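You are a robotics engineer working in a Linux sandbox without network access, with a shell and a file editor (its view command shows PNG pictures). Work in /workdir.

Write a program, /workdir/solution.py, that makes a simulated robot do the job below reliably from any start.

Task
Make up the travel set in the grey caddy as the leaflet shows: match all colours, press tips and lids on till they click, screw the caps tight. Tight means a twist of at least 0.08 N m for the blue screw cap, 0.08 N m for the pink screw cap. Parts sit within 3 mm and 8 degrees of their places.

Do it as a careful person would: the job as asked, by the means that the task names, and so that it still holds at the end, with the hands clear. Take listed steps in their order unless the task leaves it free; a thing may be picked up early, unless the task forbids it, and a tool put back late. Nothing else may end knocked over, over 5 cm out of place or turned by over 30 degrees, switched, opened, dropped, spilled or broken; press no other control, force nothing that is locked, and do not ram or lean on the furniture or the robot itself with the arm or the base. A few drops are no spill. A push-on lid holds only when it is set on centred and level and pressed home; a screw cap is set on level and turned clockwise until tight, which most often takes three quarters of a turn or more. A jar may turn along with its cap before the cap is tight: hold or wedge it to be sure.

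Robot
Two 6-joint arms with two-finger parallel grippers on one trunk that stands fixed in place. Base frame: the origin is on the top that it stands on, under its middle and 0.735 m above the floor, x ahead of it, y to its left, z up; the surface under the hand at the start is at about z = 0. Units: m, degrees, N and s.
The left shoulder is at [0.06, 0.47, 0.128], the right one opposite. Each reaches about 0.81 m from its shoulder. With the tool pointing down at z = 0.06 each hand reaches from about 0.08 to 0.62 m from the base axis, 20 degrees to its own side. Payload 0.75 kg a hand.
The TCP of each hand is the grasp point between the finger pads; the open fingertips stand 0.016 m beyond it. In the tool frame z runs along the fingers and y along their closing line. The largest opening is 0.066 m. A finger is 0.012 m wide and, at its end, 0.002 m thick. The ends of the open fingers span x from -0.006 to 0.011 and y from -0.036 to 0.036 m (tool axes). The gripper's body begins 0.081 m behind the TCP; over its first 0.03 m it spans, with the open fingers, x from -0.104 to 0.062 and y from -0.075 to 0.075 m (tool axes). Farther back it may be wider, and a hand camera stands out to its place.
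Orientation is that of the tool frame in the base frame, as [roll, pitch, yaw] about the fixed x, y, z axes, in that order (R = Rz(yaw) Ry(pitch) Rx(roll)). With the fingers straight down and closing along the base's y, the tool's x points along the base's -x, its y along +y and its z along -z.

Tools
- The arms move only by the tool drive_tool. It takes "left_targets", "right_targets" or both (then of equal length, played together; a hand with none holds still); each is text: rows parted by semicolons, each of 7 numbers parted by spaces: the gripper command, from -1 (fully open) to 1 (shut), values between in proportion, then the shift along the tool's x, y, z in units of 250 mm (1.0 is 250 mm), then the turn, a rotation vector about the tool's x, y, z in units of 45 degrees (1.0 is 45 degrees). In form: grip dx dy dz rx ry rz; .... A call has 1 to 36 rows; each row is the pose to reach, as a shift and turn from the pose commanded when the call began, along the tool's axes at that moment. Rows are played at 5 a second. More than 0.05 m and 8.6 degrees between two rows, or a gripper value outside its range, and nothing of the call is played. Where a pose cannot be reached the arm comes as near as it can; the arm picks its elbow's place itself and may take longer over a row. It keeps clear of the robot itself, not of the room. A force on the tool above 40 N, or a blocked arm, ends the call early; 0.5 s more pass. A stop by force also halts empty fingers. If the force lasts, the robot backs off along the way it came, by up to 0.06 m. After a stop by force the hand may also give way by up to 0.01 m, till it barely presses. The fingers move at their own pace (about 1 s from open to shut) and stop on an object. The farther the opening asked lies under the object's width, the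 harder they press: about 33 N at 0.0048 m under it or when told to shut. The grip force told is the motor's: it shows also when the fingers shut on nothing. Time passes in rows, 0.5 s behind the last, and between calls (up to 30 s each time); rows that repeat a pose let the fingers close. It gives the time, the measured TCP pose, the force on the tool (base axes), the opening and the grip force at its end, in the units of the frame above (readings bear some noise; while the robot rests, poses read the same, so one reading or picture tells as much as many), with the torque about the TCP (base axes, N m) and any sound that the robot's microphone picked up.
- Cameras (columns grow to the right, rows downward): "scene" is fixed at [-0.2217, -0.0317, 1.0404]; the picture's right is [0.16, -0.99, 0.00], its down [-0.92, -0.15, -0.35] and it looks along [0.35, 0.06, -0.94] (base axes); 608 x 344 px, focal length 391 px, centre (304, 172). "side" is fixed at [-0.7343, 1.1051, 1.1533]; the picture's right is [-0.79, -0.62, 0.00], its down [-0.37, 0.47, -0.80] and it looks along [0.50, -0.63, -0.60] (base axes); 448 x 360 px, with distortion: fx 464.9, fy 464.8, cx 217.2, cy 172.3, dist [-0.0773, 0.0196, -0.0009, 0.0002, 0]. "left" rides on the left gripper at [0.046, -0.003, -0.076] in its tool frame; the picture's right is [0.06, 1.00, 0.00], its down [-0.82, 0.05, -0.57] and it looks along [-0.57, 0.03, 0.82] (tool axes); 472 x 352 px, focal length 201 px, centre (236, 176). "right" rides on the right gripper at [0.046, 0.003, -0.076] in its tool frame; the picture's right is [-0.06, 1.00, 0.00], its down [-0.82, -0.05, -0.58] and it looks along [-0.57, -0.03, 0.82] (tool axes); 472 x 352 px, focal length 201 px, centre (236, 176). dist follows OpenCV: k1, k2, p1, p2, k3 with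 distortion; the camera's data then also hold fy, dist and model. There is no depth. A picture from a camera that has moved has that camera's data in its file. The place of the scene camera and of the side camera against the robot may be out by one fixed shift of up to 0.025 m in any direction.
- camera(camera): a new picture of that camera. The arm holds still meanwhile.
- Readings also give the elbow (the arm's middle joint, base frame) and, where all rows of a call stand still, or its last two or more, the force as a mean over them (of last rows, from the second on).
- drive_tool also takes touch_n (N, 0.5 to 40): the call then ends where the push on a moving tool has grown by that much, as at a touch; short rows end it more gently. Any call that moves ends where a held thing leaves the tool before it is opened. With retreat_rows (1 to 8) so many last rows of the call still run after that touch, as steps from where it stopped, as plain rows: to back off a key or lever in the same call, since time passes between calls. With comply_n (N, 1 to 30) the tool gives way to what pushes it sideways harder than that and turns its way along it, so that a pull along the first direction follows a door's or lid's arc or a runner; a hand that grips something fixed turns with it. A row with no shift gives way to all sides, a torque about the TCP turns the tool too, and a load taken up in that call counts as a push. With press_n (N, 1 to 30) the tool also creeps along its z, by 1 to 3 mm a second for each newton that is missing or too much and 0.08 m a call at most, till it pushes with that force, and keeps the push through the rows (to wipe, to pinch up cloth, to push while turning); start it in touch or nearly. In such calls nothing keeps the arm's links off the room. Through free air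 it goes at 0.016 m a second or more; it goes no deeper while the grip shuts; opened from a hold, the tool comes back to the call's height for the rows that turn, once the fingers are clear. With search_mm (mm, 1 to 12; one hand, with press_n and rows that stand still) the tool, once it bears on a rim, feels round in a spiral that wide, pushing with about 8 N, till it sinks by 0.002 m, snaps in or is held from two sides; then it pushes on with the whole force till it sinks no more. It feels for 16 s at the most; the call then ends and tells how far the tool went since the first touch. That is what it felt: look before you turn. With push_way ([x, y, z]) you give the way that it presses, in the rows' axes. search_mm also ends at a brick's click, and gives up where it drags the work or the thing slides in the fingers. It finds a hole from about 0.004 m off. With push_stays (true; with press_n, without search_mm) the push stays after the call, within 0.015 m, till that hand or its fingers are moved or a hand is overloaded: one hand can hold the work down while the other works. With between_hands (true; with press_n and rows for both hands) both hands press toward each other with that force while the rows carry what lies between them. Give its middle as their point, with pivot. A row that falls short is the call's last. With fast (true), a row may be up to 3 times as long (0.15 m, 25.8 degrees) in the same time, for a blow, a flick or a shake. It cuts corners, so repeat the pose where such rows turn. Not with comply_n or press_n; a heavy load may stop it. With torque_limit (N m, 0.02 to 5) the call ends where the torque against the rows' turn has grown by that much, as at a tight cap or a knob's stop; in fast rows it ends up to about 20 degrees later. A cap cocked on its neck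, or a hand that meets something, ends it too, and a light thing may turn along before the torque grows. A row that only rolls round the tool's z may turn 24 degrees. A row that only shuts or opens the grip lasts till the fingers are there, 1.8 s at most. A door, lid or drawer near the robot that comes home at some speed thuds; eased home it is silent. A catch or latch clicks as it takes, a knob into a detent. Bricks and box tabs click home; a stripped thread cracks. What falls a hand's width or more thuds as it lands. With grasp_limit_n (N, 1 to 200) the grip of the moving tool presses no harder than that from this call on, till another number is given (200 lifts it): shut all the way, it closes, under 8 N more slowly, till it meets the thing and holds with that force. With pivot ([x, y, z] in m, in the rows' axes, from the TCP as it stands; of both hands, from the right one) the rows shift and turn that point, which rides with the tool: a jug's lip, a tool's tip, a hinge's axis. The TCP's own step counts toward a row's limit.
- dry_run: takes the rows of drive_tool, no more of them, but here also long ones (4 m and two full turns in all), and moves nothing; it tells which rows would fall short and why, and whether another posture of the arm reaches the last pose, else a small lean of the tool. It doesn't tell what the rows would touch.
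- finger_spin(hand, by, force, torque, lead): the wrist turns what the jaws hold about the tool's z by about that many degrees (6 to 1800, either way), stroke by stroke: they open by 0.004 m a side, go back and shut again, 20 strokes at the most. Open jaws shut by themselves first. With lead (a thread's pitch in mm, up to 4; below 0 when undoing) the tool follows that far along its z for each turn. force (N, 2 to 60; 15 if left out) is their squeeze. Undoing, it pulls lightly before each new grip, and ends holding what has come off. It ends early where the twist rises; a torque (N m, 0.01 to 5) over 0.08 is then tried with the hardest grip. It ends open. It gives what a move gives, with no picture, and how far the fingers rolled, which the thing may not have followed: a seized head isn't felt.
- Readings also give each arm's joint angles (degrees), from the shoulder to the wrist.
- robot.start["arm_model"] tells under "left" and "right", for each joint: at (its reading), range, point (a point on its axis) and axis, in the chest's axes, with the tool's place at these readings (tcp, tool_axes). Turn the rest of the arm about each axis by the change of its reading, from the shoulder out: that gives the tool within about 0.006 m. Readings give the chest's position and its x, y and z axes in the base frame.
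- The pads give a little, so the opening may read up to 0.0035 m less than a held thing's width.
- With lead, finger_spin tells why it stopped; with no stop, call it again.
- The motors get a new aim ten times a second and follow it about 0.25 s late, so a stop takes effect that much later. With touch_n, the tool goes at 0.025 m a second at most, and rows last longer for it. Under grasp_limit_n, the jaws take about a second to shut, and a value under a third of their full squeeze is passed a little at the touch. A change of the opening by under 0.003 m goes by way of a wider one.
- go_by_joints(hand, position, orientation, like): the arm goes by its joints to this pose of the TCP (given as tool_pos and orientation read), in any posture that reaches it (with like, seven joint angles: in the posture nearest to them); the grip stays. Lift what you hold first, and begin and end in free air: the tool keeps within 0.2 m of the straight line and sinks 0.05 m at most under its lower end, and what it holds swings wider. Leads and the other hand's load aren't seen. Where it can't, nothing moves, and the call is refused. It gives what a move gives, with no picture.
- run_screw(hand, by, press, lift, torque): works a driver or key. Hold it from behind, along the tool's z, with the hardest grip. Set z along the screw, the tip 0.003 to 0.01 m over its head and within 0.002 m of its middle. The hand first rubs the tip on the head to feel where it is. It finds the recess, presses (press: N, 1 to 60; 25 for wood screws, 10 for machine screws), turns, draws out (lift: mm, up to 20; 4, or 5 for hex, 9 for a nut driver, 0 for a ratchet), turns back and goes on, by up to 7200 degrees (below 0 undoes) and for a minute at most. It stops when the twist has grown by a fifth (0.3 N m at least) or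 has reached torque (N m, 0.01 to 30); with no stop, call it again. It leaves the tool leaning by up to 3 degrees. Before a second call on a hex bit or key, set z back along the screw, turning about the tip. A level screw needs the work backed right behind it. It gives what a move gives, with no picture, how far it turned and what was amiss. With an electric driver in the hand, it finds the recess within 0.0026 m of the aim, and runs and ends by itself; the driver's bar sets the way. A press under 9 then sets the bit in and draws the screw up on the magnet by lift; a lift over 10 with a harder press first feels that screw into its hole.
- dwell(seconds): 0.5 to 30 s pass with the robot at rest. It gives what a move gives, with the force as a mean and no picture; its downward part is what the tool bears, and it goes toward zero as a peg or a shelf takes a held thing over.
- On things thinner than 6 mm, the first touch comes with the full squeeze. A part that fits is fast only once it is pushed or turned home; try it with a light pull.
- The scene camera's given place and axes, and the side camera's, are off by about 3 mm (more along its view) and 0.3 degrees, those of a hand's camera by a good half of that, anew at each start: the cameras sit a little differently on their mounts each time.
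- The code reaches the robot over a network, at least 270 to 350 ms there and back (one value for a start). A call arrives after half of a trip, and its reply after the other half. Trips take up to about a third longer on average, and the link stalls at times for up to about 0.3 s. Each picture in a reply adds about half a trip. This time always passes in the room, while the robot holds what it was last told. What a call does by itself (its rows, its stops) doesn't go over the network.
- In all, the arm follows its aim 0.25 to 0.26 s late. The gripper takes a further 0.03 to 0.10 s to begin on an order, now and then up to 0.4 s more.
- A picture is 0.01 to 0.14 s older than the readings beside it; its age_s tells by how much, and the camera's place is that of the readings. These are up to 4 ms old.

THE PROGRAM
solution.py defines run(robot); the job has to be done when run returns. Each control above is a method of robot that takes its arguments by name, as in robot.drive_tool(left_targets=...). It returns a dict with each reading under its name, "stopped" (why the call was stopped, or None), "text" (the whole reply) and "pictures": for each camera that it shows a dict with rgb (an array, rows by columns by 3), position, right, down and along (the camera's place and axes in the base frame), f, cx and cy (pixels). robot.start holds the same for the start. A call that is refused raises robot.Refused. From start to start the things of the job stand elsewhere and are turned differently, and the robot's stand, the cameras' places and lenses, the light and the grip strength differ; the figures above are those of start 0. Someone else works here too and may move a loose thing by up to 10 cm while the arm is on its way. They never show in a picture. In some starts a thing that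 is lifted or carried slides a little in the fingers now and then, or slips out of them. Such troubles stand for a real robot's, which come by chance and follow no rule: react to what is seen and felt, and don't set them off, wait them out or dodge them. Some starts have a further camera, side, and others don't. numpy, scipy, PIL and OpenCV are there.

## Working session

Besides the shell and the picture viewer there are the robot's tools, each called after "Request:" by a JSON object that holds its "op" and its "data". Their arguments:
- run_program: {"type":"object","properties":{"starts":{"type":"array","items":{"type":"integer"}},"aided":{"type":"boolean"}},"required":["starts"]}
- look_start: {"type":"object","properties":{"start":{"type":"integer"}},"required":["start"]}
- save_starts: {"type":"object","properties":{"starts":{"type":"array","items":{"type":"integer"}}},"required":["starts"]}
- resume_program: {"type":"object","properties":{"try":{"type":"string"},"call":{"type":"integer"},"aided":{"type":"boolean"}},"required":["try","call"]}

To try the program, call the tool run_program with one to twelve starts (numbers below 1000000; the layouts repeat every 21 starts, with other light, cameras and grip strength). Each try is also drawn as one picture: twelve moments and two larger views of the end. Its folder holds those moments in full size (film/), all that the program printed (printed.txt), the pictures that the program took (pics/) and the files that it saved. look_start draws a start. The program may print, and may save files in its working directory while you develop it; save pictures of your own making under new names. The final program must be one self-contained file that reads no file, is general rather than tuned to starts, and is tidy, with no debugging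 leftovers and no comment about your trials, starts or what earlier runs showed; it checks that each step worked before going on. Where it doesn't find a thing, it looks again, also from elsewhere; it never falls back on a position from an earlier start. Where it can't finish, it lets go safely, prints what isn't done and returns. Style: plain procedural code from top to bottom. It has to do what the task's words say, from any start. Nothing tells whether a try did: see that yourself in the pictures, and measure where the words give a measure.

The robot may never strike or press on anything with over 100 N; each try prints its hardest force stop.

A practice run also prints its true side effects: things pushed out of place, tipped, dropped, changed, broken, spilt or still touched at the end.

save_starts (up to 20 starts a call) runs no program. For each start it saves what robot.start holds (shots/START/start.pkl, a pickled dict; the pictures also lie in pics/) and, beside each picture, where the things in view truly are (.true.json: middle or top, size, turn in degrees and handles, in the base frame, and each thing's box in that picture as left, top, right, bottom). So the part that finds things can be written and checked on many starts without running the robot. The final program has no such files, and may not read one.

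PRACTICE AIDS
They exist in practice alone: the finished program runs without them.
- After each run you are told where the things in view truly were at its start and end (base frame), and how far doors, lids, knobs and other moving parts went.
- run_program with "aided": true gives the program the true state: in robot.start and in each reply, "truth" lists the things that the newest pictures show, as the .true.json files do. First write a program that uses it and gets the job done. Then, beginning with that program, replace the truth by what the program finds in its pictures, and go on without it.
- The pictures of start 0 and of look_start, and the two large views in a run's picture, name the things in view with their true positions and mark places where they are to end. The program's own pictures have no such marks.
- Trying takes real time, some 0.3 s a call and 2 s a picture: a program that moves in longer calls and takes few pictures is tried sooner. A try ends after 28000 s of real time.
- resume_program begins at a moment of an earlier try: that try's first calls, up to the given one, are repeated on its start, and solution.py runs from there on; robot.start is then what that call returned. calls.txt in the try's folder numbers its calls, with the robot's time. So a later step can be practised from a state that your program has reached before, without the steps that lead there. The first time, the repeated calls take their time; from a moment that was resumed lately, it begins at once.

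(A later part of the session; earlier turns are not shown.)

```bash
cd /workdir && cat src/1_geom.py src/2_shapes.py src/3_move.py
```

```text
"""Makes up the lens travel set in its caddy.

Poses are 4 x 4 matrices in the base frame, in metres; the tables of shapes are in millimetres.
"""
import cv2
import numpy as np
from scipy.optimize import least_squares
from scipy.spatial.transform import Rotation

MM = 0.001
DEG = np.pi / 180
X, Y, Z = 0, 1, 2
UP = np.array([0, 0, 1.0])


# ---------------------------------------------------------------- poses

def pose(rotation=np.eye(3), position=(0, 0, 0)):
    rotation, position = np.asarray(rotation, float), np.asarray(position, float)
    result = np.zeros(np.broadcast_shapes(rotation.shape[:-2], position.shape[:-1]) + (4, 4))
    result[..., :3, :3] = rotation
    result[..., :3, 3] = position
    result[..., 3, 3] = 1
    return result


def shift(x=0, y=0, z=0):
    return pose(position=np.stack(np.broadcast_arrays(x, y, z), -1))


def turn(axis, angle):
    result = pose(position=np.zeros(np.shape(angle) + (3,)))
    i, j = (axis + 1) % 3, (axis + 2) % 3
    result[..., i, i] = result[..., j, j] = np.cos(angle)
    result[..., j, i] = np.sin(angle)
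    result[..., i, j] = -np.sin(angle)
    return result


def inverse(frame):
    back = np.swapaxes(frame[..., :3, :3], -1, -2)
    return pose(back, -(back @ frame[..., :3, 3:])[..., 0])


def rotated(frame, vectors):
    return np.asarray(vectors, float) @ np.swapaxes(frame[..., :3, :3], -1, -2)


def mapped(frame, points):
    origin = frame[..., :3, 3]
    return rotated(frame, points) + (origin if np.ndim(points) == 1 else origin[..., None, :])


def nudged(frame, step):
    """The frame shifted by step[:3] and turned about its origin by step[3:], in the outer axes."""
    step = np.asarray(step, float)
    spin = Rotation.from_rotvec(step[..., 3:].reshape(-1, 3)).as_matrix().reshape(step.shape[:-1] + (3, 3))
    return pose(spin @ frame[..., :3, :3], frame[..., :3, 3] + step[..., :3])


def offset(frame, base):
    """The step that nudges base into frame."""
    spin = Rotation.from_matrix(frame[:3, :3] @ base[:3, :3].T).as_rotvec()
    return np.r_[frame[:3, 3] - base[:3, 3], spin]


def length(vectors):
    return np.linalg.norm(vectors, axis=-1)


def unit(vectors):
    return vectors / (length(vectors)[..., None] + 1e-12)


def lean(frame):
    return np.arccos(np.clip(frame[..., 2, 2], -1, 1))


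def heading(frame):
    return np.arctan2(frame[..., 1, 0] - frame[..., 0, 1], frame[..., 0, 0] + frame[..., 1, 1])


def raised(frame, height):
    return shift(z=height) @ frame


def upright(frame):
    return pose(position=frame[:3, 3]) @ turn(Z, heading(frame))


def pointing_down(x, y, z, yaw, pitch=0, roll=0):
    return shift(x, y, z) @ turn(Z, yaw * DEG) @ turn(Y, pitch * DEG) @ turn(X, roll * DEG) @ turn(Y, np.pi)


# ---------------------------------------------------------------- arms

HANDS = ('left', 'right')
SIDE = {'left': 1.0, 'right': -1.0}
SHOULDER = {hand: np.array([0.06, 0.47 * SIDE[hand], 0.128]) for hand in HANDS}
ELBOW, FOREARM, HAND_LENGTH = (0.05955, 0.3), 0.3, 0.1998
JOINT_RANGE = np.array([[-170, -95, 14, -120, 10, -171], [170, 66, 172, 120, 123, 171]]) * DEG
TOOL_SKEW = -0.0008


def links(hand, q):
    """Frames of the upper arm, forearm, forearm end, wrist and tool."""
    q, sense = np.asarray(q, float), -SIDE[hand]
    upper = shift(*SHOULDER[hand]) @ turn(Z, sense * q[..., 0]) @ turn(Y, q[..., 1])
    fore = upper @ shift(ELBOW[0], 0, ELBOW[1]) @ turn(Y, q[..., 2])
    end = fore @ shift(z=FOREARM) @ turn(Z, sense * q[..., 3])
    wrist = end @ turn(Y, q[..., 4])
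    tool = wrist @ turn(Z, sense * (q[..., 5] - TOOL_SKEW)) @ shift(z=HAND_LENGTH) @ turn(Y, TOOL_SKEW)
    return upper, fore, end, wrist, tool


def forward(hand, q):
    return links(hand, q)[4]


def backward(hand, tool):
    """Joint angles for a tool pose; NaN where it is out of reach."""
    sense = -SIDE[hand]
    wrist = tool @ turn(Y, -TOOL_SKEW) @ shift(z=-HAND_LENGTH)
    at = wrist[..., :3, 3] - SHOULDER[hand]
    bearing, radius = np.arctan2(at[..., 1], at[..., 0]), length(at[..., :2])
    upper, crook = np.hypot(*ELBOW), np.arctan2(*ELBOW)
    cosine = (length(at) ** 2 - upper ** 2 - FOREARM ** 2) / (2 * upper * FOREARM)
    bend = np.arccos(np.where(abs(cosine) <= 1, cosine, np.nan))
    q1 = np.arctan2(radius, at[..., 2]) - np.arctan2(FOREARM * np.sin(bend), upper + FOREARM * cosine) - crook
    rest = inverse(turn(Z, bearing) @ turn(Y, q1 + bend + crook)) @ wrist
    return np.stack([sense * bearing, q1, bend + crook, sense * np.arctan2(rest[..., 1, 2], rest[..., 0, 2]),
                     lean(rest), sense * np.arctan2(rest[..., 2, 1], -rest[..., 2, 0]) + TOOL_SKEW], -1)


def within_range(q, spare=0.0):
    return np.all((q >= JOINT_RANGE[0] + spare) & (q <= JOINT_RANGE[1] - spare), -1)


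def joint_axes(hand, q):
    """Axis of each joint and a point on it."""
    upper, fore, end, wrist, _ = links(hand, q)
    sense = -SIDE[hand]
    axes = [np.broadcast_to([0, 0, sense], upper.shape[:-2] + (3,)), upper[..., :3, 1], fore[..., :3, 1],
            sense * fore[..., :3, 2], wrist[..., :3, 1], sense * wrist[..., :3, 2]]
    return np.stack(axes, -2), np.stack([f[..., :3, 3] for f in (upper, upper, fore, end, end, end)], -2)


def jacobian(hand, q, point):
    axes, origins = joint_axes(hand, q)
    return np.vstack([np.cross(axes, point - origins).T, axes.T])


def weight_torques(hand, q):
    upper, fore, _, wrist, tool = links(hand, q)
    axes, origins = joint_axes(hand, q)
    torques = np.zeros(np.shape(q))
    for mass, frame, centre, last in ((0.8, upper, (0.04, 0, 0.204), 1), (0.74, fore, (0, 0, 0.18), 2),
                                      (0.12, wrist, (0, 0, 0.045), 4), (0.68, tool, (-0.02, 0, -0.1), 5)):
        moments = np.cross(mapped(frame, centre)[..., None, :] - origins, [0, 0, -9.81 * mass])
        torques += (moments * axes).sum(-1) * (np.arange(6) <= last)
    return torques


# ---------------------------------------------------------------- shapes

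# How an edge shows: the mix of red, green and blue that is higher on its inner side (none: any step in brightness).
EDGE_MIX = {'blue': (-1, 0, 1), 'pink': (0.8, -1.2, 0.4), 'green': (-0.7, 1.2, -0.5), 'yellow': (0.5, 0.6, -1.1),
            'wood': (1, 0, -1), 'white': (0.3, 0.3, 0.4), 'dark': (-0.35, -0.35, -0.35), 'any': (0, 0, 0)}


def piece(profile, colour=None, core=(0, 0), at=(0, 0), marks=None, solid=True, hull=True):
    """A body swept round a rounded rectangle, whose straight sides have the half lengths core.

    The profile lists (corner radius, height[, share of the core]), outward along the bottom, up, and inward over
    the top. Its outline shows in colour; marks tells how the rims at some points of the profile show.
    """
    profile = np.array([(*point, 1)[:3] for point in profile], float)
    marks = marks or {}
    blocks = [(*at, *np.multiply(core, max(a[2], b[2]) if a[2] == b[2] else (a[2] + b[2]) / 2), a[0], b[0], a[1], b[1])
              for a, b in zip(profile, profile[1:]) if solid and b[1] > a[1]]
    if not colour and not marks:
        return {'blocks': np.reshape(blocks, (-1, 8)) * MM}
    spacing = max(3.0, max(core) / 9)
    rings, ring_marks = [], []
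    for k, (a, b) in enumerate(zip(profile, profile[1:])):
        span = np.hypot(b[0] - a[0] + (b[2] - a[2]) * max(core), b[1] - a[1])
        cuts = int(np.ceil(span / spacing)) if colour else 1
        rings += [a + (b - a) * i / cuts for i in range(cuts)]
        ring_marks += [marks.get(k, '')] + [''] * (cuts - 1)
    rings = np.array(rings + [profile[-1]])
    arc = 4 if max(core) else 8 if profile[:, 0].max() > 4.5 else 4
    anchors, rays = [], []
    for quarter, signs in enumerate(((1, 1), (-1, 1), (-1, -1), (1, -1))):
        corner, following = np.multiply(core, signs), np.multiply(core, (-signs[1], signs[0]))
        cuts = int(np.ceil(length(following - corner) / spacing))
        anchors += [corner] * arc + [corner + (following - corner) * i / cuts for i in range(cuts)]
        rays += [(quarter + i / arc) * np.pi / 2 for i in range(arc)] + [(quarter + 1) * np.pi / 2] * cuts
    rays = np.stack([np.cos(rays), np.sin(rays), np.zeros(len(rays))], -1)
    grid = np.c_[anchors, np.zeros(len(rays))] * rings[:, 2, None, None] + rays * rings[:, 0, None, None] * (1 + 0.2 / arc ** 2)
    grid = (grid + np.c_[np.tile(at, (len(rings), 1)), rings[:, 1]][:, None]) * MM
    ahead = np.roll(grid, -1, 1)
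    areas = np.cross(ahead[1:] - grid[:-1], grid[1:] - ahead[:-1]) / 2
    normals = unit(areas)
    count, outlined = len(rays), bool(colour and hull)
    rim_mix = np.repeat(np.array([EDGE_MIX[mark or colour or 'any'] for mark in ring_marks[1:]], float)[:, None], count, 1)
    rim_convex = (normals[:-1] * unit(grid[2:] - grid[1:-1])).sum(-1) < -0.02
    rim_rule = np.where(np.array(ring_marks[1:])[:, None] != '', 2, rim_convex * outlined)
    before = np.roll(normals, 1, 1)
    side_rule = ((before * unit((ahead - grid)[1:] + (ahead - grid)[:-1])).sum(-1) < -0.02) * outlined
    rims = [(grid + ahead)[1:-1] / 2, (ahead - grid)[1:-1], normals[:-1], normals[1:],
            np.broadcast_to(rays, rim_mix.shape), rim_mix, rim_rule[..., None]]
    sides = [(grid[1:] + grid[:-1]) / 2, grid[1:] - grid[:-1], normals, before, normals,
             np.broadcast_to(EDGE_MIX[colour or 'any'], normals.shape), side_rule[..., None]]
    edges = np.vstack([np.concatenate(columns, -1).reshape(-1, 19) for columns in (rims, sides)])
    edges = edges[(edges[:, 18] > 0) & (length(edges[:, 3:6]) > 1e-5)]
    skin = np.concatenate([(grid[1:] + grid[:-1] + ahead[1:] + ahead[:-1]) / 4, areas], -1).reshape(-1, 6)
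    return {'blocks': np.reshape(blocks, (-1, 8)) * MM, 'edges': edges, 'colour': colour, 'points': grid.reshape(-1, 3),
            'skin': skin[length(skin[:, 3:]) > 1e-9]}


def slab(width, depth, bottom, top, radius=0.5, at=(0, 0), **looks):
    return piece([(0, bottom, 0), (radius, bottom), (radius, top), (0, top, 0)],
                 core=(width / 2 - radius, depth / 2 - radius), at=at, **looks)


def post(radius, bottom, top, at=(0, 0), **looks):
    return slab(2 * radius, 2 * radius, bottom, top, radius, at, **looks)


def patch(width, depth, radius, height, at, mark):
    """A painted patch, or the mouth of a pocket, on a level face."""
    return piece([(radius + 0.4, height), (radius, height), (radius - 0.4, height)],
                 core=(width / 2 - radius, depth / 2 - radius), at=at, marks={1: mark}, solid=False)


def shape(*pieces):
    """Blocks (what is solid), edges (what a fit follows), skin (what shows in its colour) and hull (outermost points) of a thing."""
    blocks = np.vstack([p['blocks'] for p in pieces])
    reach = blocks[:, 2:4] + blocks[:, 4:6].max(1, keepdims=True)
    low = np.r_[(blocks[:, :2] - reach).min(0), blocks[:, 6].min()]
    high = np.r_[(blocks[:, :2] + reach).max(0), blocks[:, 7].max()]
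    result = {'blocks': blocks, 'centre': (low + high) / 2, 'half': (high - low) / 2,
              'edges': np.vstack([p.get('edges', np.zeros((0, 19))) for p in pieces])}
    for coloured in (p for p in pieces if p.get('colour') not in (None, 'any')):
        total = np.cumsum(length(coloured['skin'][:, 3:]))
        picks = coloured['skin'][np.searchsorted(total, np.sort(np.arange(1, 241) * 0.6180339 % 1) * total[-1])]
        points = np.vstack([p['points'] for p in pieces if 'points' in p])
        extremes = (points @ np.random.default_rng(0).normal(0, 1, (3, 200))).argmax(0)
        result.update(colour=coloured['colour'], skin=np.c_[picks[:, :3], unit(picks[:, 3:]) * total[-1] / len(picks)],
                      hull=np.vstack([points[np.unique(extremes)], picks[::5, :3]]))
    return result


CADDY_TOP, BOARD_TOP = 28, 8
POCKETS = {'blue bottle': (-56, 24), 'pink bottle': (-2, 24), 'case': (-29, -26), 'mirror': (52, 26),
           'applicator': (52, -24)}
DOTS = {'blue': (-56, 45, 4), 'pink': (-2, 45, 4), 'white': (-71, -26, 3.5), 'green': (13, -26, 3.5)}
WELLS = {'green lid': (18, 0), 'white lid': (-18, 0)}
RING = [(11.9, 8), (11.8, 8), (11.8, 17), (10, 17), (10, 8), (9.9, 8)]

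SHAPES = {
    'table': shape(slab(3000, 3000, -100, 0)),
    'wall': shape(slab(3000, 200, 0, 1500)),
    'mast foot': shape(post(52, 0, 36), post(43, 36, 75), post(30, 75, 112)),
    'mast': shape(post(26, 0, 490), post(95, 520, 690, (75, 0))),
    'left base': shape(slab(228, 216, 0, 84, 97, (-3, 0)), post(53, 84, 165), slab(220, 190, 0, 84, 70, (-90, 0))),
    'leaflet': shape(slab(424, 304, -160, 0, at=(0, 150), marks={2: 'any'}),
                     slab(112, 69, -0.1, 0, 5, at=(102, 49.5), colour='dark')),
    'caddy': shape(slab(170, 104, 0, CADDY_TOP, 8, marks={2: 'any'}),
                   patch(26.7, 26.7, 2, CADDY_TOP, POCKETS['blue bottle'], 'dark'),
                   patch(26.7, 26.7, 2, CADDY_TOP, POCKETS['pink bottle'], 'dark'),
                   patch(71, 33, 2, CADDY_TOP, POCKETS['case'], 'dark'),
                   patch(48.8, 4.7, 1, CADDY_TOP, POCKETS['mirror'], 'dark'),
                   patch(13, 13, 6.5, CADDY_TOP, POCKETS['applicator'], 'dark'),
                   *[patch(2 * r, 2 * r, r, CADDY_TOP, (x, y), colour) for colour, (x, y, r) in DOTS.items()]),
    'left board': shape(slab(190, 200, 0, BOARD_TOP, colour='wood'), post(9, 8, 20, (0, 65)),
                        post(9, 8, 14, (0, 0)), post(9, 8, 14, (0, -65))),
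    'right board': shape(slab(170, 200, 0, BOARD_TOP, colour='wood'), slab(52, 16, 8, 22, at=(0, 66)),
                         slab(10, 25, 8, 13, at=(8, -64)), slab(10, 25, 8, 13, at=(-36, -64))),
    'case': shape(slab(70, 32, 0, 8, 6, marks={2: 'white'}), piece(RING, 'green', at=WELLS['green lid'], marks={1: 'green', 4: 'pink'}),
                  piece(RING, at=WELLS['white lid'], marks={2: 'white', 3: 'dark'})),
    'green lid': shape(post(14.5, 0, 11.5, colour='green')),
    'white lid': shape(post(14.5, 0, 11.5, colour='any', marks={2: 'white'}), piece([(14.5, 11.5), (0, 11.5)], 'white', hull=False)),
    'mirror': shape(slab(48, 4, 0, 58, colour='dark')),
    'applicator': shape(piece([(0, 0), (5.95, 0), (5.95, 43.2), (2.8, 50), (2.8, 55), (5.6, 60), (0, 60)], 'yellow')),
}
SHAPES['right base'] = SHAPES['left base']
for _colour in ('blue', 'pink'):
    SHAPES[_colour + ' bottle'] = shape(
        piece([(0, 0, 0), (3.9, 0), (4.9, 1), (4.9, 46.3), (7.8, 54, 0), (7.8, 66, 0), (4.6, 66, 0), (4.6, 62, 0)], _colour,
              core=(8, 8), marks={6: 'dark'}))
    SHAPES[_colour + ' tip'] = shape(
        piece([(0, 0), (3.6, 0), (4.3, 1), (4.3, 7), (7.4, 7), (7.4, 9.5), (5.2, 9.5), (4.6, 17.5), (1.6, 24), (0, 24)], _colour))
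    SHAPES[_colour + ' cap'] = shape(piece([(8.1, 3), (8.1, 0), (11.4, 0), (11.4, 30.7), (0, 30.7)], _colour, marks={1: 'dark'}))

FURNITURE = {
    'table': pose(), 'wall': shift(0, -0.695, 0), 'mast foot': pose(), 'mast': shift(0, 0, 0.105) @ turn(Y, -19 * DEG),
    'left base': shift(*SHOULDER['left'][:2], 0), 'right base': shift(*SHOULDER['right'][:2], 0),
}
LEAFLET_PANEL = shift(0, -0.0965, 0) @ turn(X, 62 * DEG)
< truncated lines 301-342 >
...1))
        radius = (outer - inner) / 2
        balls += [(x, inner + radius, 16 - back, radius)
                  for x in np.linspace(-2.5 - 0.36 * back + radius, 7.5 + 0.38 * back - radius, 4)]
    return np.array(balls) * MM


FINGER_BALLS = finger_balls()
HAND_BALLS = np.array([(x, y, -92, 16) for x in (-9, 9) for y in (-63, -42, -21, 0, 21, 42, 63)]
                      + [(x, y, z, 23) for x, z in ((-86, -116), (-66, -126)) for y in (-9, 9)]
                      + [(48, 0, -78, 16), (-42, 0, -130, 18), (-6, 0, -120, 36), (0, 0, -160, 40), (0, 0, -200, 42)]) * MM
UPPER_BALLS = np.array([(0, 0, z, 32) for z in (80, 130, 180, 230)] + [(x, y, 298, 42) for x in (10, 60) for y in (-24, 24)]) * MM
FORE_BALLS = np.array([(0, 0, z, 42) for z in (50, 100, 150, 200, 250)]) * MM


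# ---------------------------------------------------------------- moving

OPEN = 0.066
# The fingers and what they hold cross the table above this height, clear of any part.
SAFE_HEIGHT = 0.105
STIFFNESS = np.array([43, 250, 230, 10, 55, 10.0])
FRICTION_BAND = np.array([0.27, 0.56, 0.35, 0.07, 0.07, 0.33]) * DEG
FLEX = np.array([0, -0.01, -0.06, -0.17, -0.17, 0]) * DEG

# Per hand: q (joints as read), aim (joints as commanded), width, error and flex (true joints less those read),
# base (the arm's shift on its stand), mount (the camera on the tool), part (what it holds) and hold (that part's pose in the tool frame).
arms = {}
session = {}


class Trouble(Exception):
    """A step cannot go on as planned."""


def true_joints(hand, q):
    return q + arms[hand]['error'] + arms[hand]['flex'] * weight_torques(hand, q)


def tool_pose(hand, q=None):
    return arms[hand]['base'] @ forward(hand, true_joints(hand, arms[hand]['q'] if q is None else q))


def joints_for(hand, tool):
    """The readings at which the tool truly has this pose."""
    q = backward(hand, inverse(arms[hand]['base']) @ tool) - arms[hand]['error']
    return q - arms[hand]['flex'] * weight_torques(hand, q)


def read_pose(reply, hand):
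    return pose(Rotation.from_euler('xyz', reply[hand + '_orientation'], degrees=True).as_matrix(), reply[hand + '_tool_pos'])


def listen(reply):
    """The tip or lid at work is fast when it is heard to snap, and has come out again when it is heard to pop."""
    heard = ''.join(line for line in reply['text'].splitlines() if line.startswith('heard'))
    name = session['work'].replace('cap', 'tip')
    if 'snap' in heard and kind(name) in SNAPPING:
        session['fast'].add(name)
    if 'pop' in heard and name in session['fast']:
        session['fast'].remove(name)
        status[name] = 'lost' if status[name] == 'done' else status[name]
    return reply


def note(reply):
    for hand in HANDS:
        arm = arms[hand]
        q = backward(hand, read_pose(reply, hand))
        coarse = np.delete(reply[hand + '_joint angles'], 2) * DEG
        arm['q'] = q if (abs(q - coarse) < 2 * DEG).all() else coarse
        arm['width'], arm['push'] = reply[hand + '_grip_width'], reply[hand + '_ft_force'][Z]
        arm['twist'] = -read_pose(reply, hand)[:3, Z] @ reply[hand + '_torque']
        arm['sure'] &= not reply['stopped']
        if arm['part']:
            place[arm['part']] = tool_pose(hand) @ arm['hold']
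    return listen(reply)


def resting_aim(hand, q, way):
    """The command that brings the soft joints to rest at q when they come along the given way."""
    sag = (np.array([0, -0.7, 0.55, 0, 0, 0]) + [0, 0.235, 0, 0, 0, 0] * weight_torques(hand, q)) * DEG
    return q - sag + arms[hand]['bias'] + FRICTION_BAND * np.clip(way / (0.03 * DEG), -1, 1)


def renew_aim(hand):
    """Rows count from the commanded pose; where that is not surely known, it is set anew."""
    arm = arms[hand]
    arm['bias'] = np.zeros(6)
    arm['aim'] = resting_aim(hand, arm['q'], 0)
    tool = forward(hand, arm['aim'])
    try:
        note(session['robot'].go_by_joints(hand=hand, position=tool[:3, 3].tolist(), like=np.insert(arm['q'] / DEG, 2, 0).tolist(),
                                           orientation=Rotation.from_matrix(tool[:3, :3]).as_euler('xyz', degrees=True).tolist()))
        arm['sure'] = True
    except session['robot'].Refused:
        pass


def as_rows(hand, start, aims, openings):
    steps = inverse(forward(hand, start)) @ forward(hand, aims)
    grips = np.clip(1 - 2 * np.broadcast_to(openings, len(aims)) / OPEN, -1, 1)
    rows = np.c_[grips, steps[:, :3, 3] / 0.25, Rotation.from_matrix(steps[:, :3, :3]).as_rotvec(degrees=True) / 45]
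    return ';'.join(' '.join('%.6f' % value for value in row) for row in rows)


def holding(hand):
    return arms[hand]['width'] > 0.4 * arms[hand]['grip']


def play(hand, aims, opening=None, fast=False):
    """Drives the hand through these commands, one a row where the steps allow it."""
    arm = arms[hand]
    if opening is not None:
        arm['opening'] = opening
    if not within_range(np.array(aims), -2 * DEG).all() or abs(np.diff([arm['aim'], *aims], axis=0)).max() > 60 * DEG:
        raise Trouble('the %s arm cannot reach there' % hand)
    stride, swing = (0.13, 24 * DEG) if fast else (0.04, 8.2 * DEG)
    rows = []
    for last, aim in zip([arm['aim'], *aims], aims):
        step = offset(forward(hand, aim), forward(hand, last))
        rows += list(np.linspace(last, aim, 2 + int(max(length(step[:3]) / stride, length(step[3:]) / swing)))[1:])
    for first in range(0, len(rows), 36):
        batch = np.array(rows[first:first + 36])
        try:
            reply = note(session['robot'].drive_tool(**{hand + '_targets': as_rows(hand, arm['aim'], batch, arm['opening'])}, fast=fast))
        except session['robot'].Refused as refusal:
            raise Trouble('the %s arm refused a move: %s' % (hand, refusal))
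        arm['aim'] = batch[-1]
        if reply['stopped'] or 'out of reach' in reply['text']:
            arm.update(aim=resting_aim(hand, arm['q'], 0), sure=False)
            raise Trouble('the %s arm was stopped: %s' % (hand, reply['stopped'] or 'out of reach'))
        if arm['part'] and not holding(hand):
            raise Trouble('the %s has slipped out' % arm['part'])


def stay(hand, opening=None):
    play(hand, [arms[hand]['aim']], opening)


def rows_along(hand, corners, stride, swing):
    """Commands along straight joint moves, with the tool's steps under stride and swing, easing into each corner."""
    aims = []
    for a, b in zip(corners, corners[1:]):
        share = np.linspace(0, 1, 41)
        tools = forward(hand, a + (b - a) * share[:, None])
        turns = Rotation.from_matrix(np.swapaxes(tools[:-1, :3, :3], 1, 2) @ tools[1:, :3, :3]).magnitude()
        effort = np.maximum(length(np.diff(tools[:, :3, 3], axis=0)) / stride, turns / swing)
        effort = np.r_[0, np.cumsum(np.maximum(effort, abs(b - a).max() / 40 / (1.5 * swing)) + 1e-9)]
        count = int(np.ceil(effort[-1] + 0.2))
        marks = np.r_[np.arange(1, count + 1) / count * max(effort[-1] - 0.2, 0.8 * effort[-1]), effort[-1]]
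        aims += list(a + (b - a) * np.interp(marks, effort, share)[:, None])
    return aims


def body_balls(hand, q, opening):
    """Centres and radii of balls that fill the arm at these joint angles; the fingers' come first."""
    upper, fore, _, _, tool = links(hand, q)
    finger = FINGER_BALLS + [0, opening / 2, 0, 0]
    groups = ((tool, np.vstack([finger, finger * [1, -1, 1, 1], HAND_BALLS])), (fore, FORE_BALLS), (upper, UPPER_BALLS))
    return (np.concatenate([mapped(frame, balls[:, :3]) for frame, balls in groups], -2),
            np.concatenate([balls[:, 3] for _, balls in groups]))


def other_hand(hand):
    return HANDS[1 - HANDS.index(hand)]


def clearance(hand, q, opening, things, load=None, limit=0.03):
    """Least gap, up to the limit, that the arm and its load (name, pose in the tool) leave to the things at each row of q."""
    q = np.atleast_2d(q)
    centres, radii = body_balls(hand, true_joints(hand, q), opening)
    centres, small = centres + arms[hand]['base'][:3, 3], radii < 0.02
    others = {name: frame for name, frame in things.items() if name != hand + ' base'}
    gaps = [distance(centres[:, group], others, limit + radii[group].max()) - radii[group] for group in (small, ~small)]
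    if load:
        gaps.append(distance(mapped(tool_pose(hand, q) @ load[1], SHAPES[load[0]]['hull']), others, limit))
    return np.minimum(np.hstack(gaps).min(1), limit)


def self_clearance(hand, q, opening, other_q, limit=0.03):
    """The same for the arm's own base and upper arm and for the other arm, which the robot shuns by its own readings."""
    centres, radii = body_balls(hand, np.atleast_2d(q), opening)
    far_centres, far_radii = body_balls(other_hand(hand), other_q, OPEN)
    own, on_hand = hand + ' base', 2 * len(FINGER_BALLS) + len(HAND_BALLS)
    big, far_big, bulk = radii > 0.007, far_radii > 0.007, slice(on_hand - len(HAND_BALLS), on_hand - 2)
    gaps = [distance(centres[:, :on_hand], {own: place[own]}, limit + 0.045) - radii[:on_hand] + 0.003,
            (length(centres[:, big, None] - far_centres[far_big]) - far_radii[far_big]).min(-1) - radii[big] - 0.02,
            (length(centres[:, bulk, None] - centres[:, None, -len(UPPER_BALLS):]) - UPPER_BALLS[:, 3]).min(-1) - radii[bulk]]
    return np.minimum(np.hstack(gaps).min(1), limit)


def load_of(hand):
    return (arms[hand]['part'], arms[hand]['hold']) if arms[hand]['part'] else None


def plan_path(hand, start, goal, opening):
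    """Corners of a free way in joint space, or None."""
    load, things, other_q = load_of(hand), all_but(arms[hand]['part']), arms[other_hand(hand)]['q']
    ends = np.array([start, goal])
    end_points = tool_pose(hand, ends)[:, :3, 3]

    def gaps(q):
        return np.array([clearance(hand, q, opening, things, load), self_clearance(hand, q, opening, other_q),
                         clearance(hand, q, opening, {'table': shift(z=SAFE_HEIGHT - 0.03)}, load)])

    end_gaps = gaps(ends)
    if end_gaps[:2, 1].min() < 0:
        return None

    def free(a, b, margin):
        count = int(np.ceil((abs(b - a) * [0.5, 0.55, 0.45, 0.25, 0.25, 0.12]).sum() / 0.015)) + 1
        q = np.linspace(a, b, count + 1)
        away = length(tool_pose(hand, q)[:, None, :3, 3] - end_points)
        return (gaps(q) >= np.minimum(margin, (end_gaps[:, None] - 0.003 + 0.12 * away).min(-1))).all()

    def lifted(q, rise, back=0.0):
        tool = tool_pose(hand, q)
        inward = unit(SHOULDER[hand] - tool[:3, 3]) * [1, 1, 0]
        return joints_for(hand, shift(*(inward * back + [0, 0, rise])) @ tool)

    if free(start, goal, 0.025):
        return [start, goal]
    middle = (start + goal) / 2
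    routes = [[lifted(middle, rise, back)] for rise, back in ((0.05, 0), (0.1, 0.03), (0.08, 0.1))]
    for height, back in ((0.13, 0), (0.17, 0.02), (0.22, 0.05)):
        first, last = ([lifted(q, height - point[Z], back)] * (point[Z] < height).item() for q, point in zip(ends, end_points))
        routes += [first + last, first + [lifted(middle, height - tool_pose(hand, middle)[Z, 3], 0.1)] + last]
    rng = np.random.default_rng(0)
    for _ in range(80):
        first, last = ([lifted(q, rng.uniform(0.03, 0.14), rng.uniform(0, 0.06))] * rng.integers(2) for q in ends)
        via = start + (goal - start) * rng.uniform(0, 1, 6) + rng.normal(0, 10 * DEG, 6) * [1, 1, 1, 0, 1, 1]
        routes.append(first + [lifted(via, rng.uniform(0.14, 0.26) - tool_pose(hand, via)[Z, 3], rng.uniform(0, 0.14))] + last)
    for margin, some in ((0.02, routes[:20]), (0.01, routes)):
        for vias in some:
            corners = [start] + vias + [goal]
            if vias and within_range(np.array(vias)).all() and all(free(a, b, margin) for a, b in zip(corners, corners[1:])):
                return corners
    return None


def travel(hand, goal, opening=None):
    """Goes to these joint readings by a free way."""
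    arm = arms[hand]
    if not arm['sure']:
        renew_aim(hand)
    width = arm['width'] if opening is None else max(opening, arm['width'])
    corners = plan_path(hand, arm['q'], goal, width) if within_range(goal) else None
    if corners is None:
        raise Trouble('there is no free way for the %s arm' % hand)
    arm['bias'] = np.zeros(6)
    aims = [arm['aim']] + [resting_aim(hand, b, b - a) for a, b in zip(corners, corners[1:])]
    play(hand, rows_along(hand, aims, 0.06 if arm['part'] else 0.075, 19 * DEG) + aims[-1:], opening, fast=True)
    arm['sure'] &= bool((abs(arm['q'] - goal) < 2.5 * DEG).all())


def follow(hand, q, opening=None, free=True):
    """Takes the joints through these readings; in free air it learns from where they come to rest."""
    arm = arms[hand]
    start = arm['q']
    ways = np.diff(np.vstack([start, q]), axis=0) * len(q)
    aims = list(resting_aim(hand, q, ways))
    arm['target'] = q[-1]
    play(hand, aims + aims[-1:], opening)
    if free:
        moved = (abs(ways[-1]) > 0.03 * DEG) & (abs(q[-1] - arm['q']) < 1.5 * DEG)
        arm['bias'] = arm['bias'] + 0.55 * moved * (q[-1] - arm['q'])


def glide(hand, goal, speed=0.06, opening=None, free=True):
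    """Moves the tool straight to the goal."""
    start = tool_pose(hand)
    step = offset(goal, start)
    count = int(np.ceil(max(length(step[:3]) / (0.2 * speed), length(step[3:]) / (5 * DEG), 1)))
    q = joints_for(hand, nudged(start, step * np.linspace(0, 1, count + 1)[:, None]))
    follow(hand, arms[hand]['q'] + q[1:] - q[0], opening, free)


def touching(hand):
    return arms[hand]['push'] > 4.5


def trim(hand, goal, point, tolerance, tries=4):
    """Brings a point that rides with the tool (in the tool frame) close to its place at the goal."""
    for _ in range(tries):
        tool = tool_pose(hand)
        miss = mapped(goal, point) - mapped(tool, point)
        dbg('    trim', miss / MM, offset(goal, tool)[3:] / DEG)
        if length(miss * [1, 1, 0.7]) < tolerance and length(offset(goal, tool)[3:]) < 1.3 * DEG or touching(hand):
            break
        glide(hand, goal, 0.04)


def give(hand, frame, force):
    """How far the soft joints let the frame, which rides with the tool, yield to a force."""
    slopes = jacobian(hand, arms[hand]['q'], frame[:3, 3])
    return slopes @ (slopes[:3].T @ force / STIFFNESS)


def bear(hand, frame, force, rows):
    """Takes the held part toward this pose, and so far beyond that it pushes there with the force."""
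    arm = arms[hand]
    q = joints_for(hand, frame @ inverse(arm['hold']))
    q = q + jacobian(hand, arm['q'], frame[:3, 3])[:3].T @ force / STIFFNESS
    aims = resting_aim(hand, np.linspace(arm['target'], q, rows + 1)[[*range(1, rows + 1), rows]], 3 * (q - arm['target']) / rows)
    arm['target'] = q
    play(hand, aims)


def home(hand):
    return joints_for(hand, pointing_down(0.27, 0.40 * SIDE[hand], 0.2, -20 * SIDE[hand]))


def parked(hand):
    return length(tool_pose(hand)[:3, 3] - tool_pose(hand, home(hand))[:3, 3]) < 0.05


def park(hand):
    if not parked(hand):
        travel(hand, home(hand))
```

```bash
cd /workdir && sed -n 135,193p src/2_shapes.py; cat src/4_see.py
```

```text
FURNITURE = {
    'table': pose(), 'wall': shift(0, -0.695, 0), 'mast foot': pose(), 'mast': shift(0, 0, 0.105) @ turn(Y, -19 * DEG),
    'left base': shift(*SHOULDER['left'][:2], 0), 'right base': shift(*SHOULDER['right'][:2], 0),
}
LEAFLET_PANEL = shift(0, -0.0965, 0) @ turn(X, 62 * DEG)

# Where things stand now.
place = {}


def depth_outside(name, frame, points):
    """Signed distance of the points from a thing's blocks."""
    blocks = SHAPES[name]['blocks']
    local = mapped(inverse(frame), points)[..., None, :]
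    dx, dy = (abs(local[..., k] - blocks[:, k]) - blocks[:, 2 + k] for k in (X, Y))
    up = np.clip((local[..., Z] - blocks[:, 6]) / (blocks[:, 7] - blocks[:, 6]), 0, 1)
    side = np.hypot(np.maximum(dx, 0), np.maximum(dy, 0)) + np.minimum(np.maximum(dx, dy), 0)
    side -= blocks[:, 4] + (blocks[:, 5] - blocks[:, 4]) * up
    dz = np.maximum(blocks[:, 6] - local[..., Z], local[..., Z] - blocks[:, 7])
    return (np.hypot(np.maximum(side, 0), np.maximum(dz, 0)) + np.minimum(np.maximum(side, dz), 0)).min(-1)


def distance(points, things, limit):
    """Distance of the points from the nearest of the things, up to the limit."""
    flat = points.reshape(-1, 3)
    result = np.full(len(flat), limit)
    low, high = flat.min(0, initial=9), flat.max(0, initial=-9)
    for name, frame in things.items():
        middle = mapped(frame, SHAPES[name]['centre'])
        half = abs(frame[:3, :3]) @ SHAPES[name]['half'] + limit
        if (middle - half > high).any() or (middle + half < low).any():
            continue
        near = np.flatnonzero(abs(flat[:, Z] - middle[Z]) < half[Z])
        near = near[(abs(flat[near, Y] - middle[Y]) < half[Y]) & (abs(flat[near, X] - middle[X]) < half[X])]
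        result[near] = np.minimum(result[near], depth_outside(name, frame, flat[near]))
    return result.reshape(points.shape[:-1])


def all_but(*names):
    return {name: frame for name, frame in place.items() if name not in names}


def finger_balls():
    """Balls (x, y beyond the pad, z, radius) that fill one finger."""
    balls = [(x, 20, -70, 14) for x in (-9, 9)]
    for back in (1, 4, 8, 13, 20, 28, 38, 50, 61):
        inner, outer = 0.09 * back, np.interp(back, (0, 10, 31, 50, 66), (2, 6.5, 15, 19, 21))
        radius = (outer - inner) / 2
        balls += [(x, inner + radius, 16 - back, radius)
                  for x in np.linspace(-2.5 - 0.36 * back + radius, 7.5 + 0.38 * back - radius, 4)]
    return np.array(balls) * MM


FINGER_BALLS = finger_balls()
HAND_BALLS = np.array([(x, y, -92, 16) for x in (-9, 9) for y in (-63, -42, -21, 0, 21, 42, 63)]
                      + [(x, y, z, 23) for x, z in ((-86, -116), (-66, -126)) for y in (-9, 9)]
                      + [(48, 0, -78, 16), (-42, 0, -130, 18), (-6, 0, -120, 36), (0, 0, -160, 40), (0, 0, -200, 42)]) * MM
UPPER_BALLS = np.array([(0, 0, z, 32) for z in (80, 130, 180, 230)] + [(x, y, 298, 42) for x in (10, 60) for y in (-24, 24)]) * MM
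FORE_BALLS = np.array([(0, 0, z, 42) for z in (50, 100, 150, 200, 250)]) * MM


# ---------------------------------------------------------------- seeing

# A finger's outline as its hand's camera sees it: x, y beyond the pad, z.
FINGER_OUTLINE = np.array([(-1.2, 0, 15.5), (7.2, 0, 15.5), (7.2, 2, 15.5), (25.5, 19, -36), (32, 90, -49), (-13, 90, -62),
                           (-13, 8, -64), (-24, 7.5, -56), (-25, 6.7, -51)]) * MM
# Hue (degrees), its tolerance, and the least and greatest saturation of each colour.
TINTS = {'blue': (213, 22, 0.3, 1.2), 'pink': (329, 38, 0.17, 1.2), 'green': (143, 34, 0.2, 1.2),
         'yellow': (53, 11, 0.52, 1.2), 'wood': (36, 16, 0.18, 0.62)}
RAY_STEPS = np.r_[1:10, np.geomspace(10.5, 260, 24)] * MM


def camera_pose(picture):
    u, _, v = np.linalg.svd(np.array([picture['right'], picture['down'], picture['along']], float).T)
    return pose(u @ v, picture['position'])


def camera_of(view):
    return tool_pose(view['hand'], view['q']) @ arms[view['hand']]['mount']


def pixels(view, local):
    return local[..., :2] / np.maximum(local[..., 2:], 1e-3) * view['focal'] + view['middle']


def sample(image, at, outside=0, method=cv2.INTER_LINEAR):
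    """The image's values at these pixels."""
    flat = np.clip(at, -99, 9999).reshape(-1, 2).astype(np.float32)
    padded = np.vstack([flat, np.zeros((-len(flat) % 512 + 512, 2), np.float32)]).reshape(-1, 512, 2)
    values = cv2.remap(image, padded, None, method, borderValue=(outside,) * 4)
    return values.reshape(-1, *image.shape[2:])[:len(flat)].reshape(at.shape[:-1] + image.shape[2:])


def prepare(view):
    """Works out all that follows from the picture and the present calibration."""
    arm = arms[view['hand']]
    view['camera'] = camera_of(view)
    view['tool'] = tool_pose(view['hand'], view['q'])
    view['rgb'] = np.minimum(view['raw'] * arm['balance'], 255).astype(np.float32)
    fingers = np.zeros(view['rgb'].shape[:2], np.uint8)
    for side in (1, -1):
        outline = (FINGER_OUTLINE + [0, view['width'] / 2, 0]) * [1, side, 1]
        cv2.fillPoly(fingers, [np.round(pixels(view, mapped(inverse(arm['mount']), outline))).astype(np.int32)], 1)
    rim = cv2.dilate(fingers, np.ones((19, 19), np.uint8)) * (view['raw'].max(2) < 70)
    view['fingers'] = cv2.dilate(np.maximum(cv2.erode(fingers, np.ones((3, 3), np.uint8)), rim), np.ones((3, 3), np.uint8))
    view['tones'] = {}
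    return view


def joints_in_picture(view):
    """The joint readings at the moment of the picture; the arm may have crept since its last reply."""
    arm = arms[view['hand']]
    if 'camera shift' not in arm:
        return view['q']
    return backward(view['hand'], inverse(arm['camera shift']) @ view['given'] @ inverse(arm['given mount']))


def look(hand):
    picture = listen(session['robot'].camera(camera=hand))['pictures'][hand]
    arm = arms[hand]
    view = {'hand': hand, 'q': arm['q'], 'given': camera_pose(picture), 'width': arm['width'], 'raw': picture['rgb'],
            'focal': picture['f'], 'middle': np.array([picture['cx'], picture['cy']]) - 0.5}
    view['q'] = arm['q'] = joints_in_picture(view)
    if arm['part']:
        place[arm['part']] = tool_pose(hand) @ arm['hold']
    return prepare(view)


def learn_mount(hand, views):
    """A picture gives its camera's place as tool pose, mount and one fixed shift; this finds the last two."""
    views = [view for view in views if view['hand'] == hand]
    tools, cameras = forward(hand, np.array([view['q'] for view in views])), np.array([view['given'] for view in views])
    matrix = np.vstack([np.c_[tool[:3, :3], np.eye(3)] for tool in tools] + [np.c_[np.zeros((3, 3)), 0.1 * np.eye(3)]])
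    values = np.linalg.lstsq(matrix, np.r_[(cameras - tools)[:, :3, 3].ravel(), 0, 0, 0], rcond=None)[0]
    mount = pose(Rotation.from_matrix((inverse(tools) @ cameras)[:, :3, :3]).mean().as_matrix(), values[:3])
    arms[hand].update({'mount': mount, 'given mount': mount, 'camera shift': shift(*values[3:])})
    for view in views:
        view['q'] = joints_in_picture(view)


def tone(view, colour):
    """For each pixel: up to 1 where it has this colour, down to -1 where it has not."""
    if colour not in view['tones']:
        smooth = cv2.GaussianBlur(view['rgb'], (0, 0), 0.6)
        hue, saturation, value = cv2.split(cv2.cvtColor(smooth, cv2.COLOR_RGB2HSV))
        if colour in TINTS:
            middle, spread, least, most = TINTS[colour]
            terms = [(spread - abs((hue - middle + 180) % 360 - 180)) / 5, (saturation - least) / 0.06,
                     (most - saturation) / 0.06, (value - 35) / 15]
        else:
            grey = (view['fingers'] == 0) & (saturation < 0.15) & (value > 80)
            grey = (grey & (value > 0.75 * np.median(np.r_[value[grey], 190]))).astype(np.float32)
            warm = np.log(value + 10) + 1.5 * (smooth[..., 0] - smooth[..., 2]) / (value + 10) * (colour == 'white')
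            small = [cv2.GaussianBlur(image[::4, ::4], (0, 0), 8) for image in (grey * warm + 0.0053, grey + 0.001)]
            lighter = warm - cv2.resize(small[0] / small[1], value.shape[::-1])
            terms = {'white': [np.maximum((lighter - 0.1) / 0.15, np.minimum((value - 245) / 10, 0.1)), (0.17 - saturation) / 0.04],
                     'dark': [(-0.45 - lighter) / 0.12, (0.45 - saturation) / 0.1]}[colour]
        view['tones'][colour] = np.clip(np.min(terms, 0), -1, 1).astype(np.float32)
    return view['tones'][colour]


def behind_fingers(view, points, at):
    between = abs(mapped(inverse(view['tool']), points)[..., Y]) < view['width'] / 2 + 0.002
    covered = sample(view['fingers'], at, 2, cv2.INTER_NEAREST)
    return (covered == 2) | ((covered == 1) & ~between)


def hidden(view, points, things):
    """Whether one of the things stands between each point and the camera."""
    sight = view['camera'][:3, 3] - points
    steps = np.minimum(RAY_STEPS, length(sight)[:, None])
    return (distance(points[:, None] + unit(sight)[:, None] * steps[..., None], things, 0.0) < -0.4 * MM).any(1)


def edges_in_view(name, frame, view, things):
    """The edges of a thing that should show: points on it, pixels, outward normals, colour mixes and weights."""
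    edges = SHAPES[name]['edges']
    sight = mapped(inverse(frame), view['camera'][:3, 3]) - edges[:, :3]
    first, second = ((edges[:, k:k + 3] * sight).sum(1) > 0 for k in (6, 9))
    edges = edges[np.where(edges[:, 18] == 2, first | second, first != second)]
    outward = np.where(edges[:, 18:] == 2, edges[:, 12:15], unit(edges[:, 6:9] + edges[:, 9:12]))
    seen = inverse(view['camera']) @ frame
    at, ahead, out = (pixels(view, mapped(seen, edges[:, :3] + step)) for step in (0, edges[:, 3:6], outward * 1e-4))
    normals = unit((ahead - at)[:, ::-1] * [1, -1])
    normals *= np.where((normals * (out - at)).sum(1) < 0, -1, 1)[:, None]
    points = mapped(frame, edges[:, :3])
    keep = mapped(seen, edges[:, :3])[:, Z] > 0.02
    for step in (-2.5, 2.5):
        keep &= ~behind_fingers(view, points, at + step * normals)
    keep[keep] = ~hidden(view, points[keep], {**things, name: frame})
    return edges[keep, :3], at[keep], normals[keep], edges[keep, 15:18], np.minimum(length(ahead - at)[keep] / 2, 1.5)


def find_edges(view, at, normals, mixes, reach):
    """How far along its normal each edge truly lies, and how distinct it is there."""
    steps = np.arange(-reach - 1.5, reach + 1.6, 0.5)
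    line = at[:, None] + steps[:, None] * normals[:, None]
    along = normals[:, None, ::-1] * [0.7, -0.7]
    colours = sum(sample(view['rgb'], line + k * along, 0, cv2.INTER_CUBIC) for k in (-1, 0, 1)) / 3
    drops = (2 * (colours[:, 1:-3] - colours[:, 3:-1]) + colours[:, :-4] - colours[:, 4:]) / 4
    slope = np.where(mixes.any(1)[:, None], (drops * mixes[:, None]).sum(2), abs(drops.mean(2)))
    before, peak, after = slope[:, :-2], slope[:, 1:-1], slope[:, 2:]
    steps = steps[3:-3]
    merit = np.sqrt(np.clip(peak - 3, 0, 40)) * np.exp(-(steps / reach) ** 2) * (peak >= before) * (peak >= after)
    best = np.arange(len(at)), merit.argmax(1)
    fine = 0.25 * (before[best] - after[best]) / np.minimum(before[best] - 2 * peak[best] + after[best], -1e-6)
    return steps[best[1]] + np.clip(fine, -0.5, 0.5), np.clip(peak[best] / 14, 0, 1) * (merit[best] > 0)


def ring_tones(view, face, radii, things):
    """Log brightness along rings on a round face that looks along its z (a row for each), and how well the view shows them."""
    sight = mapped(inverse(face), view['camera'][:3, 3])
    ring = rotated(turn(Z, np.arange(0, 360, 15) * DEG), [MM, 0, 0])
    points = mapped(face, np.vstack([ring * radius + 0.5 * MM * UP for radius in radii]))
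    at = pixels(view, mapped(inverse(view['camera']), points))
    shown = (~behind_fingers(view, points, at) & ~hidden(view, points, things)).reshape(len(radii), -1).all(0)
    tones = np.log(sample(view['rgb'], at).max(1) + 10).reshape(len(radii), -1)
    if shown.mean() < 0.6:
        return tones, 0
    return tones[:, shown], max(unit(sight)[Z] - 0.35, 0) * (0.1 / length(sight)) ** 2


def edge_on(name, frame, view):
    """Whether the thing is the mirror and the camera stands in its plane, so that nothing within that plane can be judged."""
    return name == 'mirror' and abs(mapped(inverse(frame), view['camera'][:3, 3])[Y]) < 0.03


def fit(name, expected, views, spread, pivot=None, start=None, reaches=(5, 3, 2, 1.5), things=None, riders=()):
    """Fits a thing, together with these riders, to the edges in the views.

    It may move from the expected pose by about spread: mm along and degrees about the axes of pivot. Gives the
    pose, the share of its edges that were found, their number, and what they tell about the move.
    """
    pivot = pose(position=expected[:3, 3]) if pivot is None else pivot
    things = all_but(name) if things is None else things
    stiffness = np.diag(1 / (np.array(spread) * [MM, MM, MM, DEG, DEG, DEG]) ** 2)
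    home_pose = inverse(pivot) @ expected
    move = pose() if start is None else inverse(pivot) @ start @ inverse(home_pose)
    members = {name: home_pose, **{rider: home_pose @ inverse(place[name]) @ place[rider] for rider in riders}}
    for reach in reaches:
        found = []
        for view in views:
            for member, frame in members.items():
                points, at, normals, mixes, sizes = edges_in_view(member, pivot @ move @ frame, view, things)
                along, strength = find_edges(view, at, normals, mixes, reach)
                found.append((view, mapped(frame, points), at + along[:, None] * normals, normals, sizes, strength))
        for _ in range(3):
            information, pull, matched, total = np.zeros((6, 6)), np.zeros(6), 0.0, 1e-6
            for view, points, at, normals, sizes, strength in found:
                seen = inverse(view['camera']) @ pivot
                levers = rotated(move, points)
                local = mapped(seen, levers + move[:3, 3])
                misses = ((pixels(view, local) - at) * normals).sum(1)
                slopes = np.c_[normals, -(normals * local[:, :2]).sum(1) / local[:, 2]] * view['focal'] / local[:, 2:]
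                slopes = slopes @ seen[:3, :3]
                rows = np.c_[slopes, np.cross(levers, slopes)]
                if edge_on(name, expected, view):
                    across = np.outer(home_pose[:3, Y], home_pose[:3, Y])
                    rows = np.c_[rows[:, :3] @ across, rows[:, 3:] - rows[:, 3:] @ across]
                weights = sizes * strength / (1 + (misses / (0.3 * reach)) ** 2) / 0.5 ** 2
                information += rows.T @ (rows * weights[:, None])
                pull += rows.T @ (weights * misses)
                matched += (sizes * (strength > 0.3) * (abs(misses) < 0.8)).sum()
                total += sizes.sum()
            move = nudged(move, -np.linalg.solve(information + stiffness, pull + stiffness @ offset(move, pose())))
    return {'pose': pivot @ move @ home_pose, 'share': matched / total, 'count': matched, 'total': total, 'information': information,
            'move': offset(move, pose()) / [MM, MM, MM, DEG, DEG, DEG]}
```

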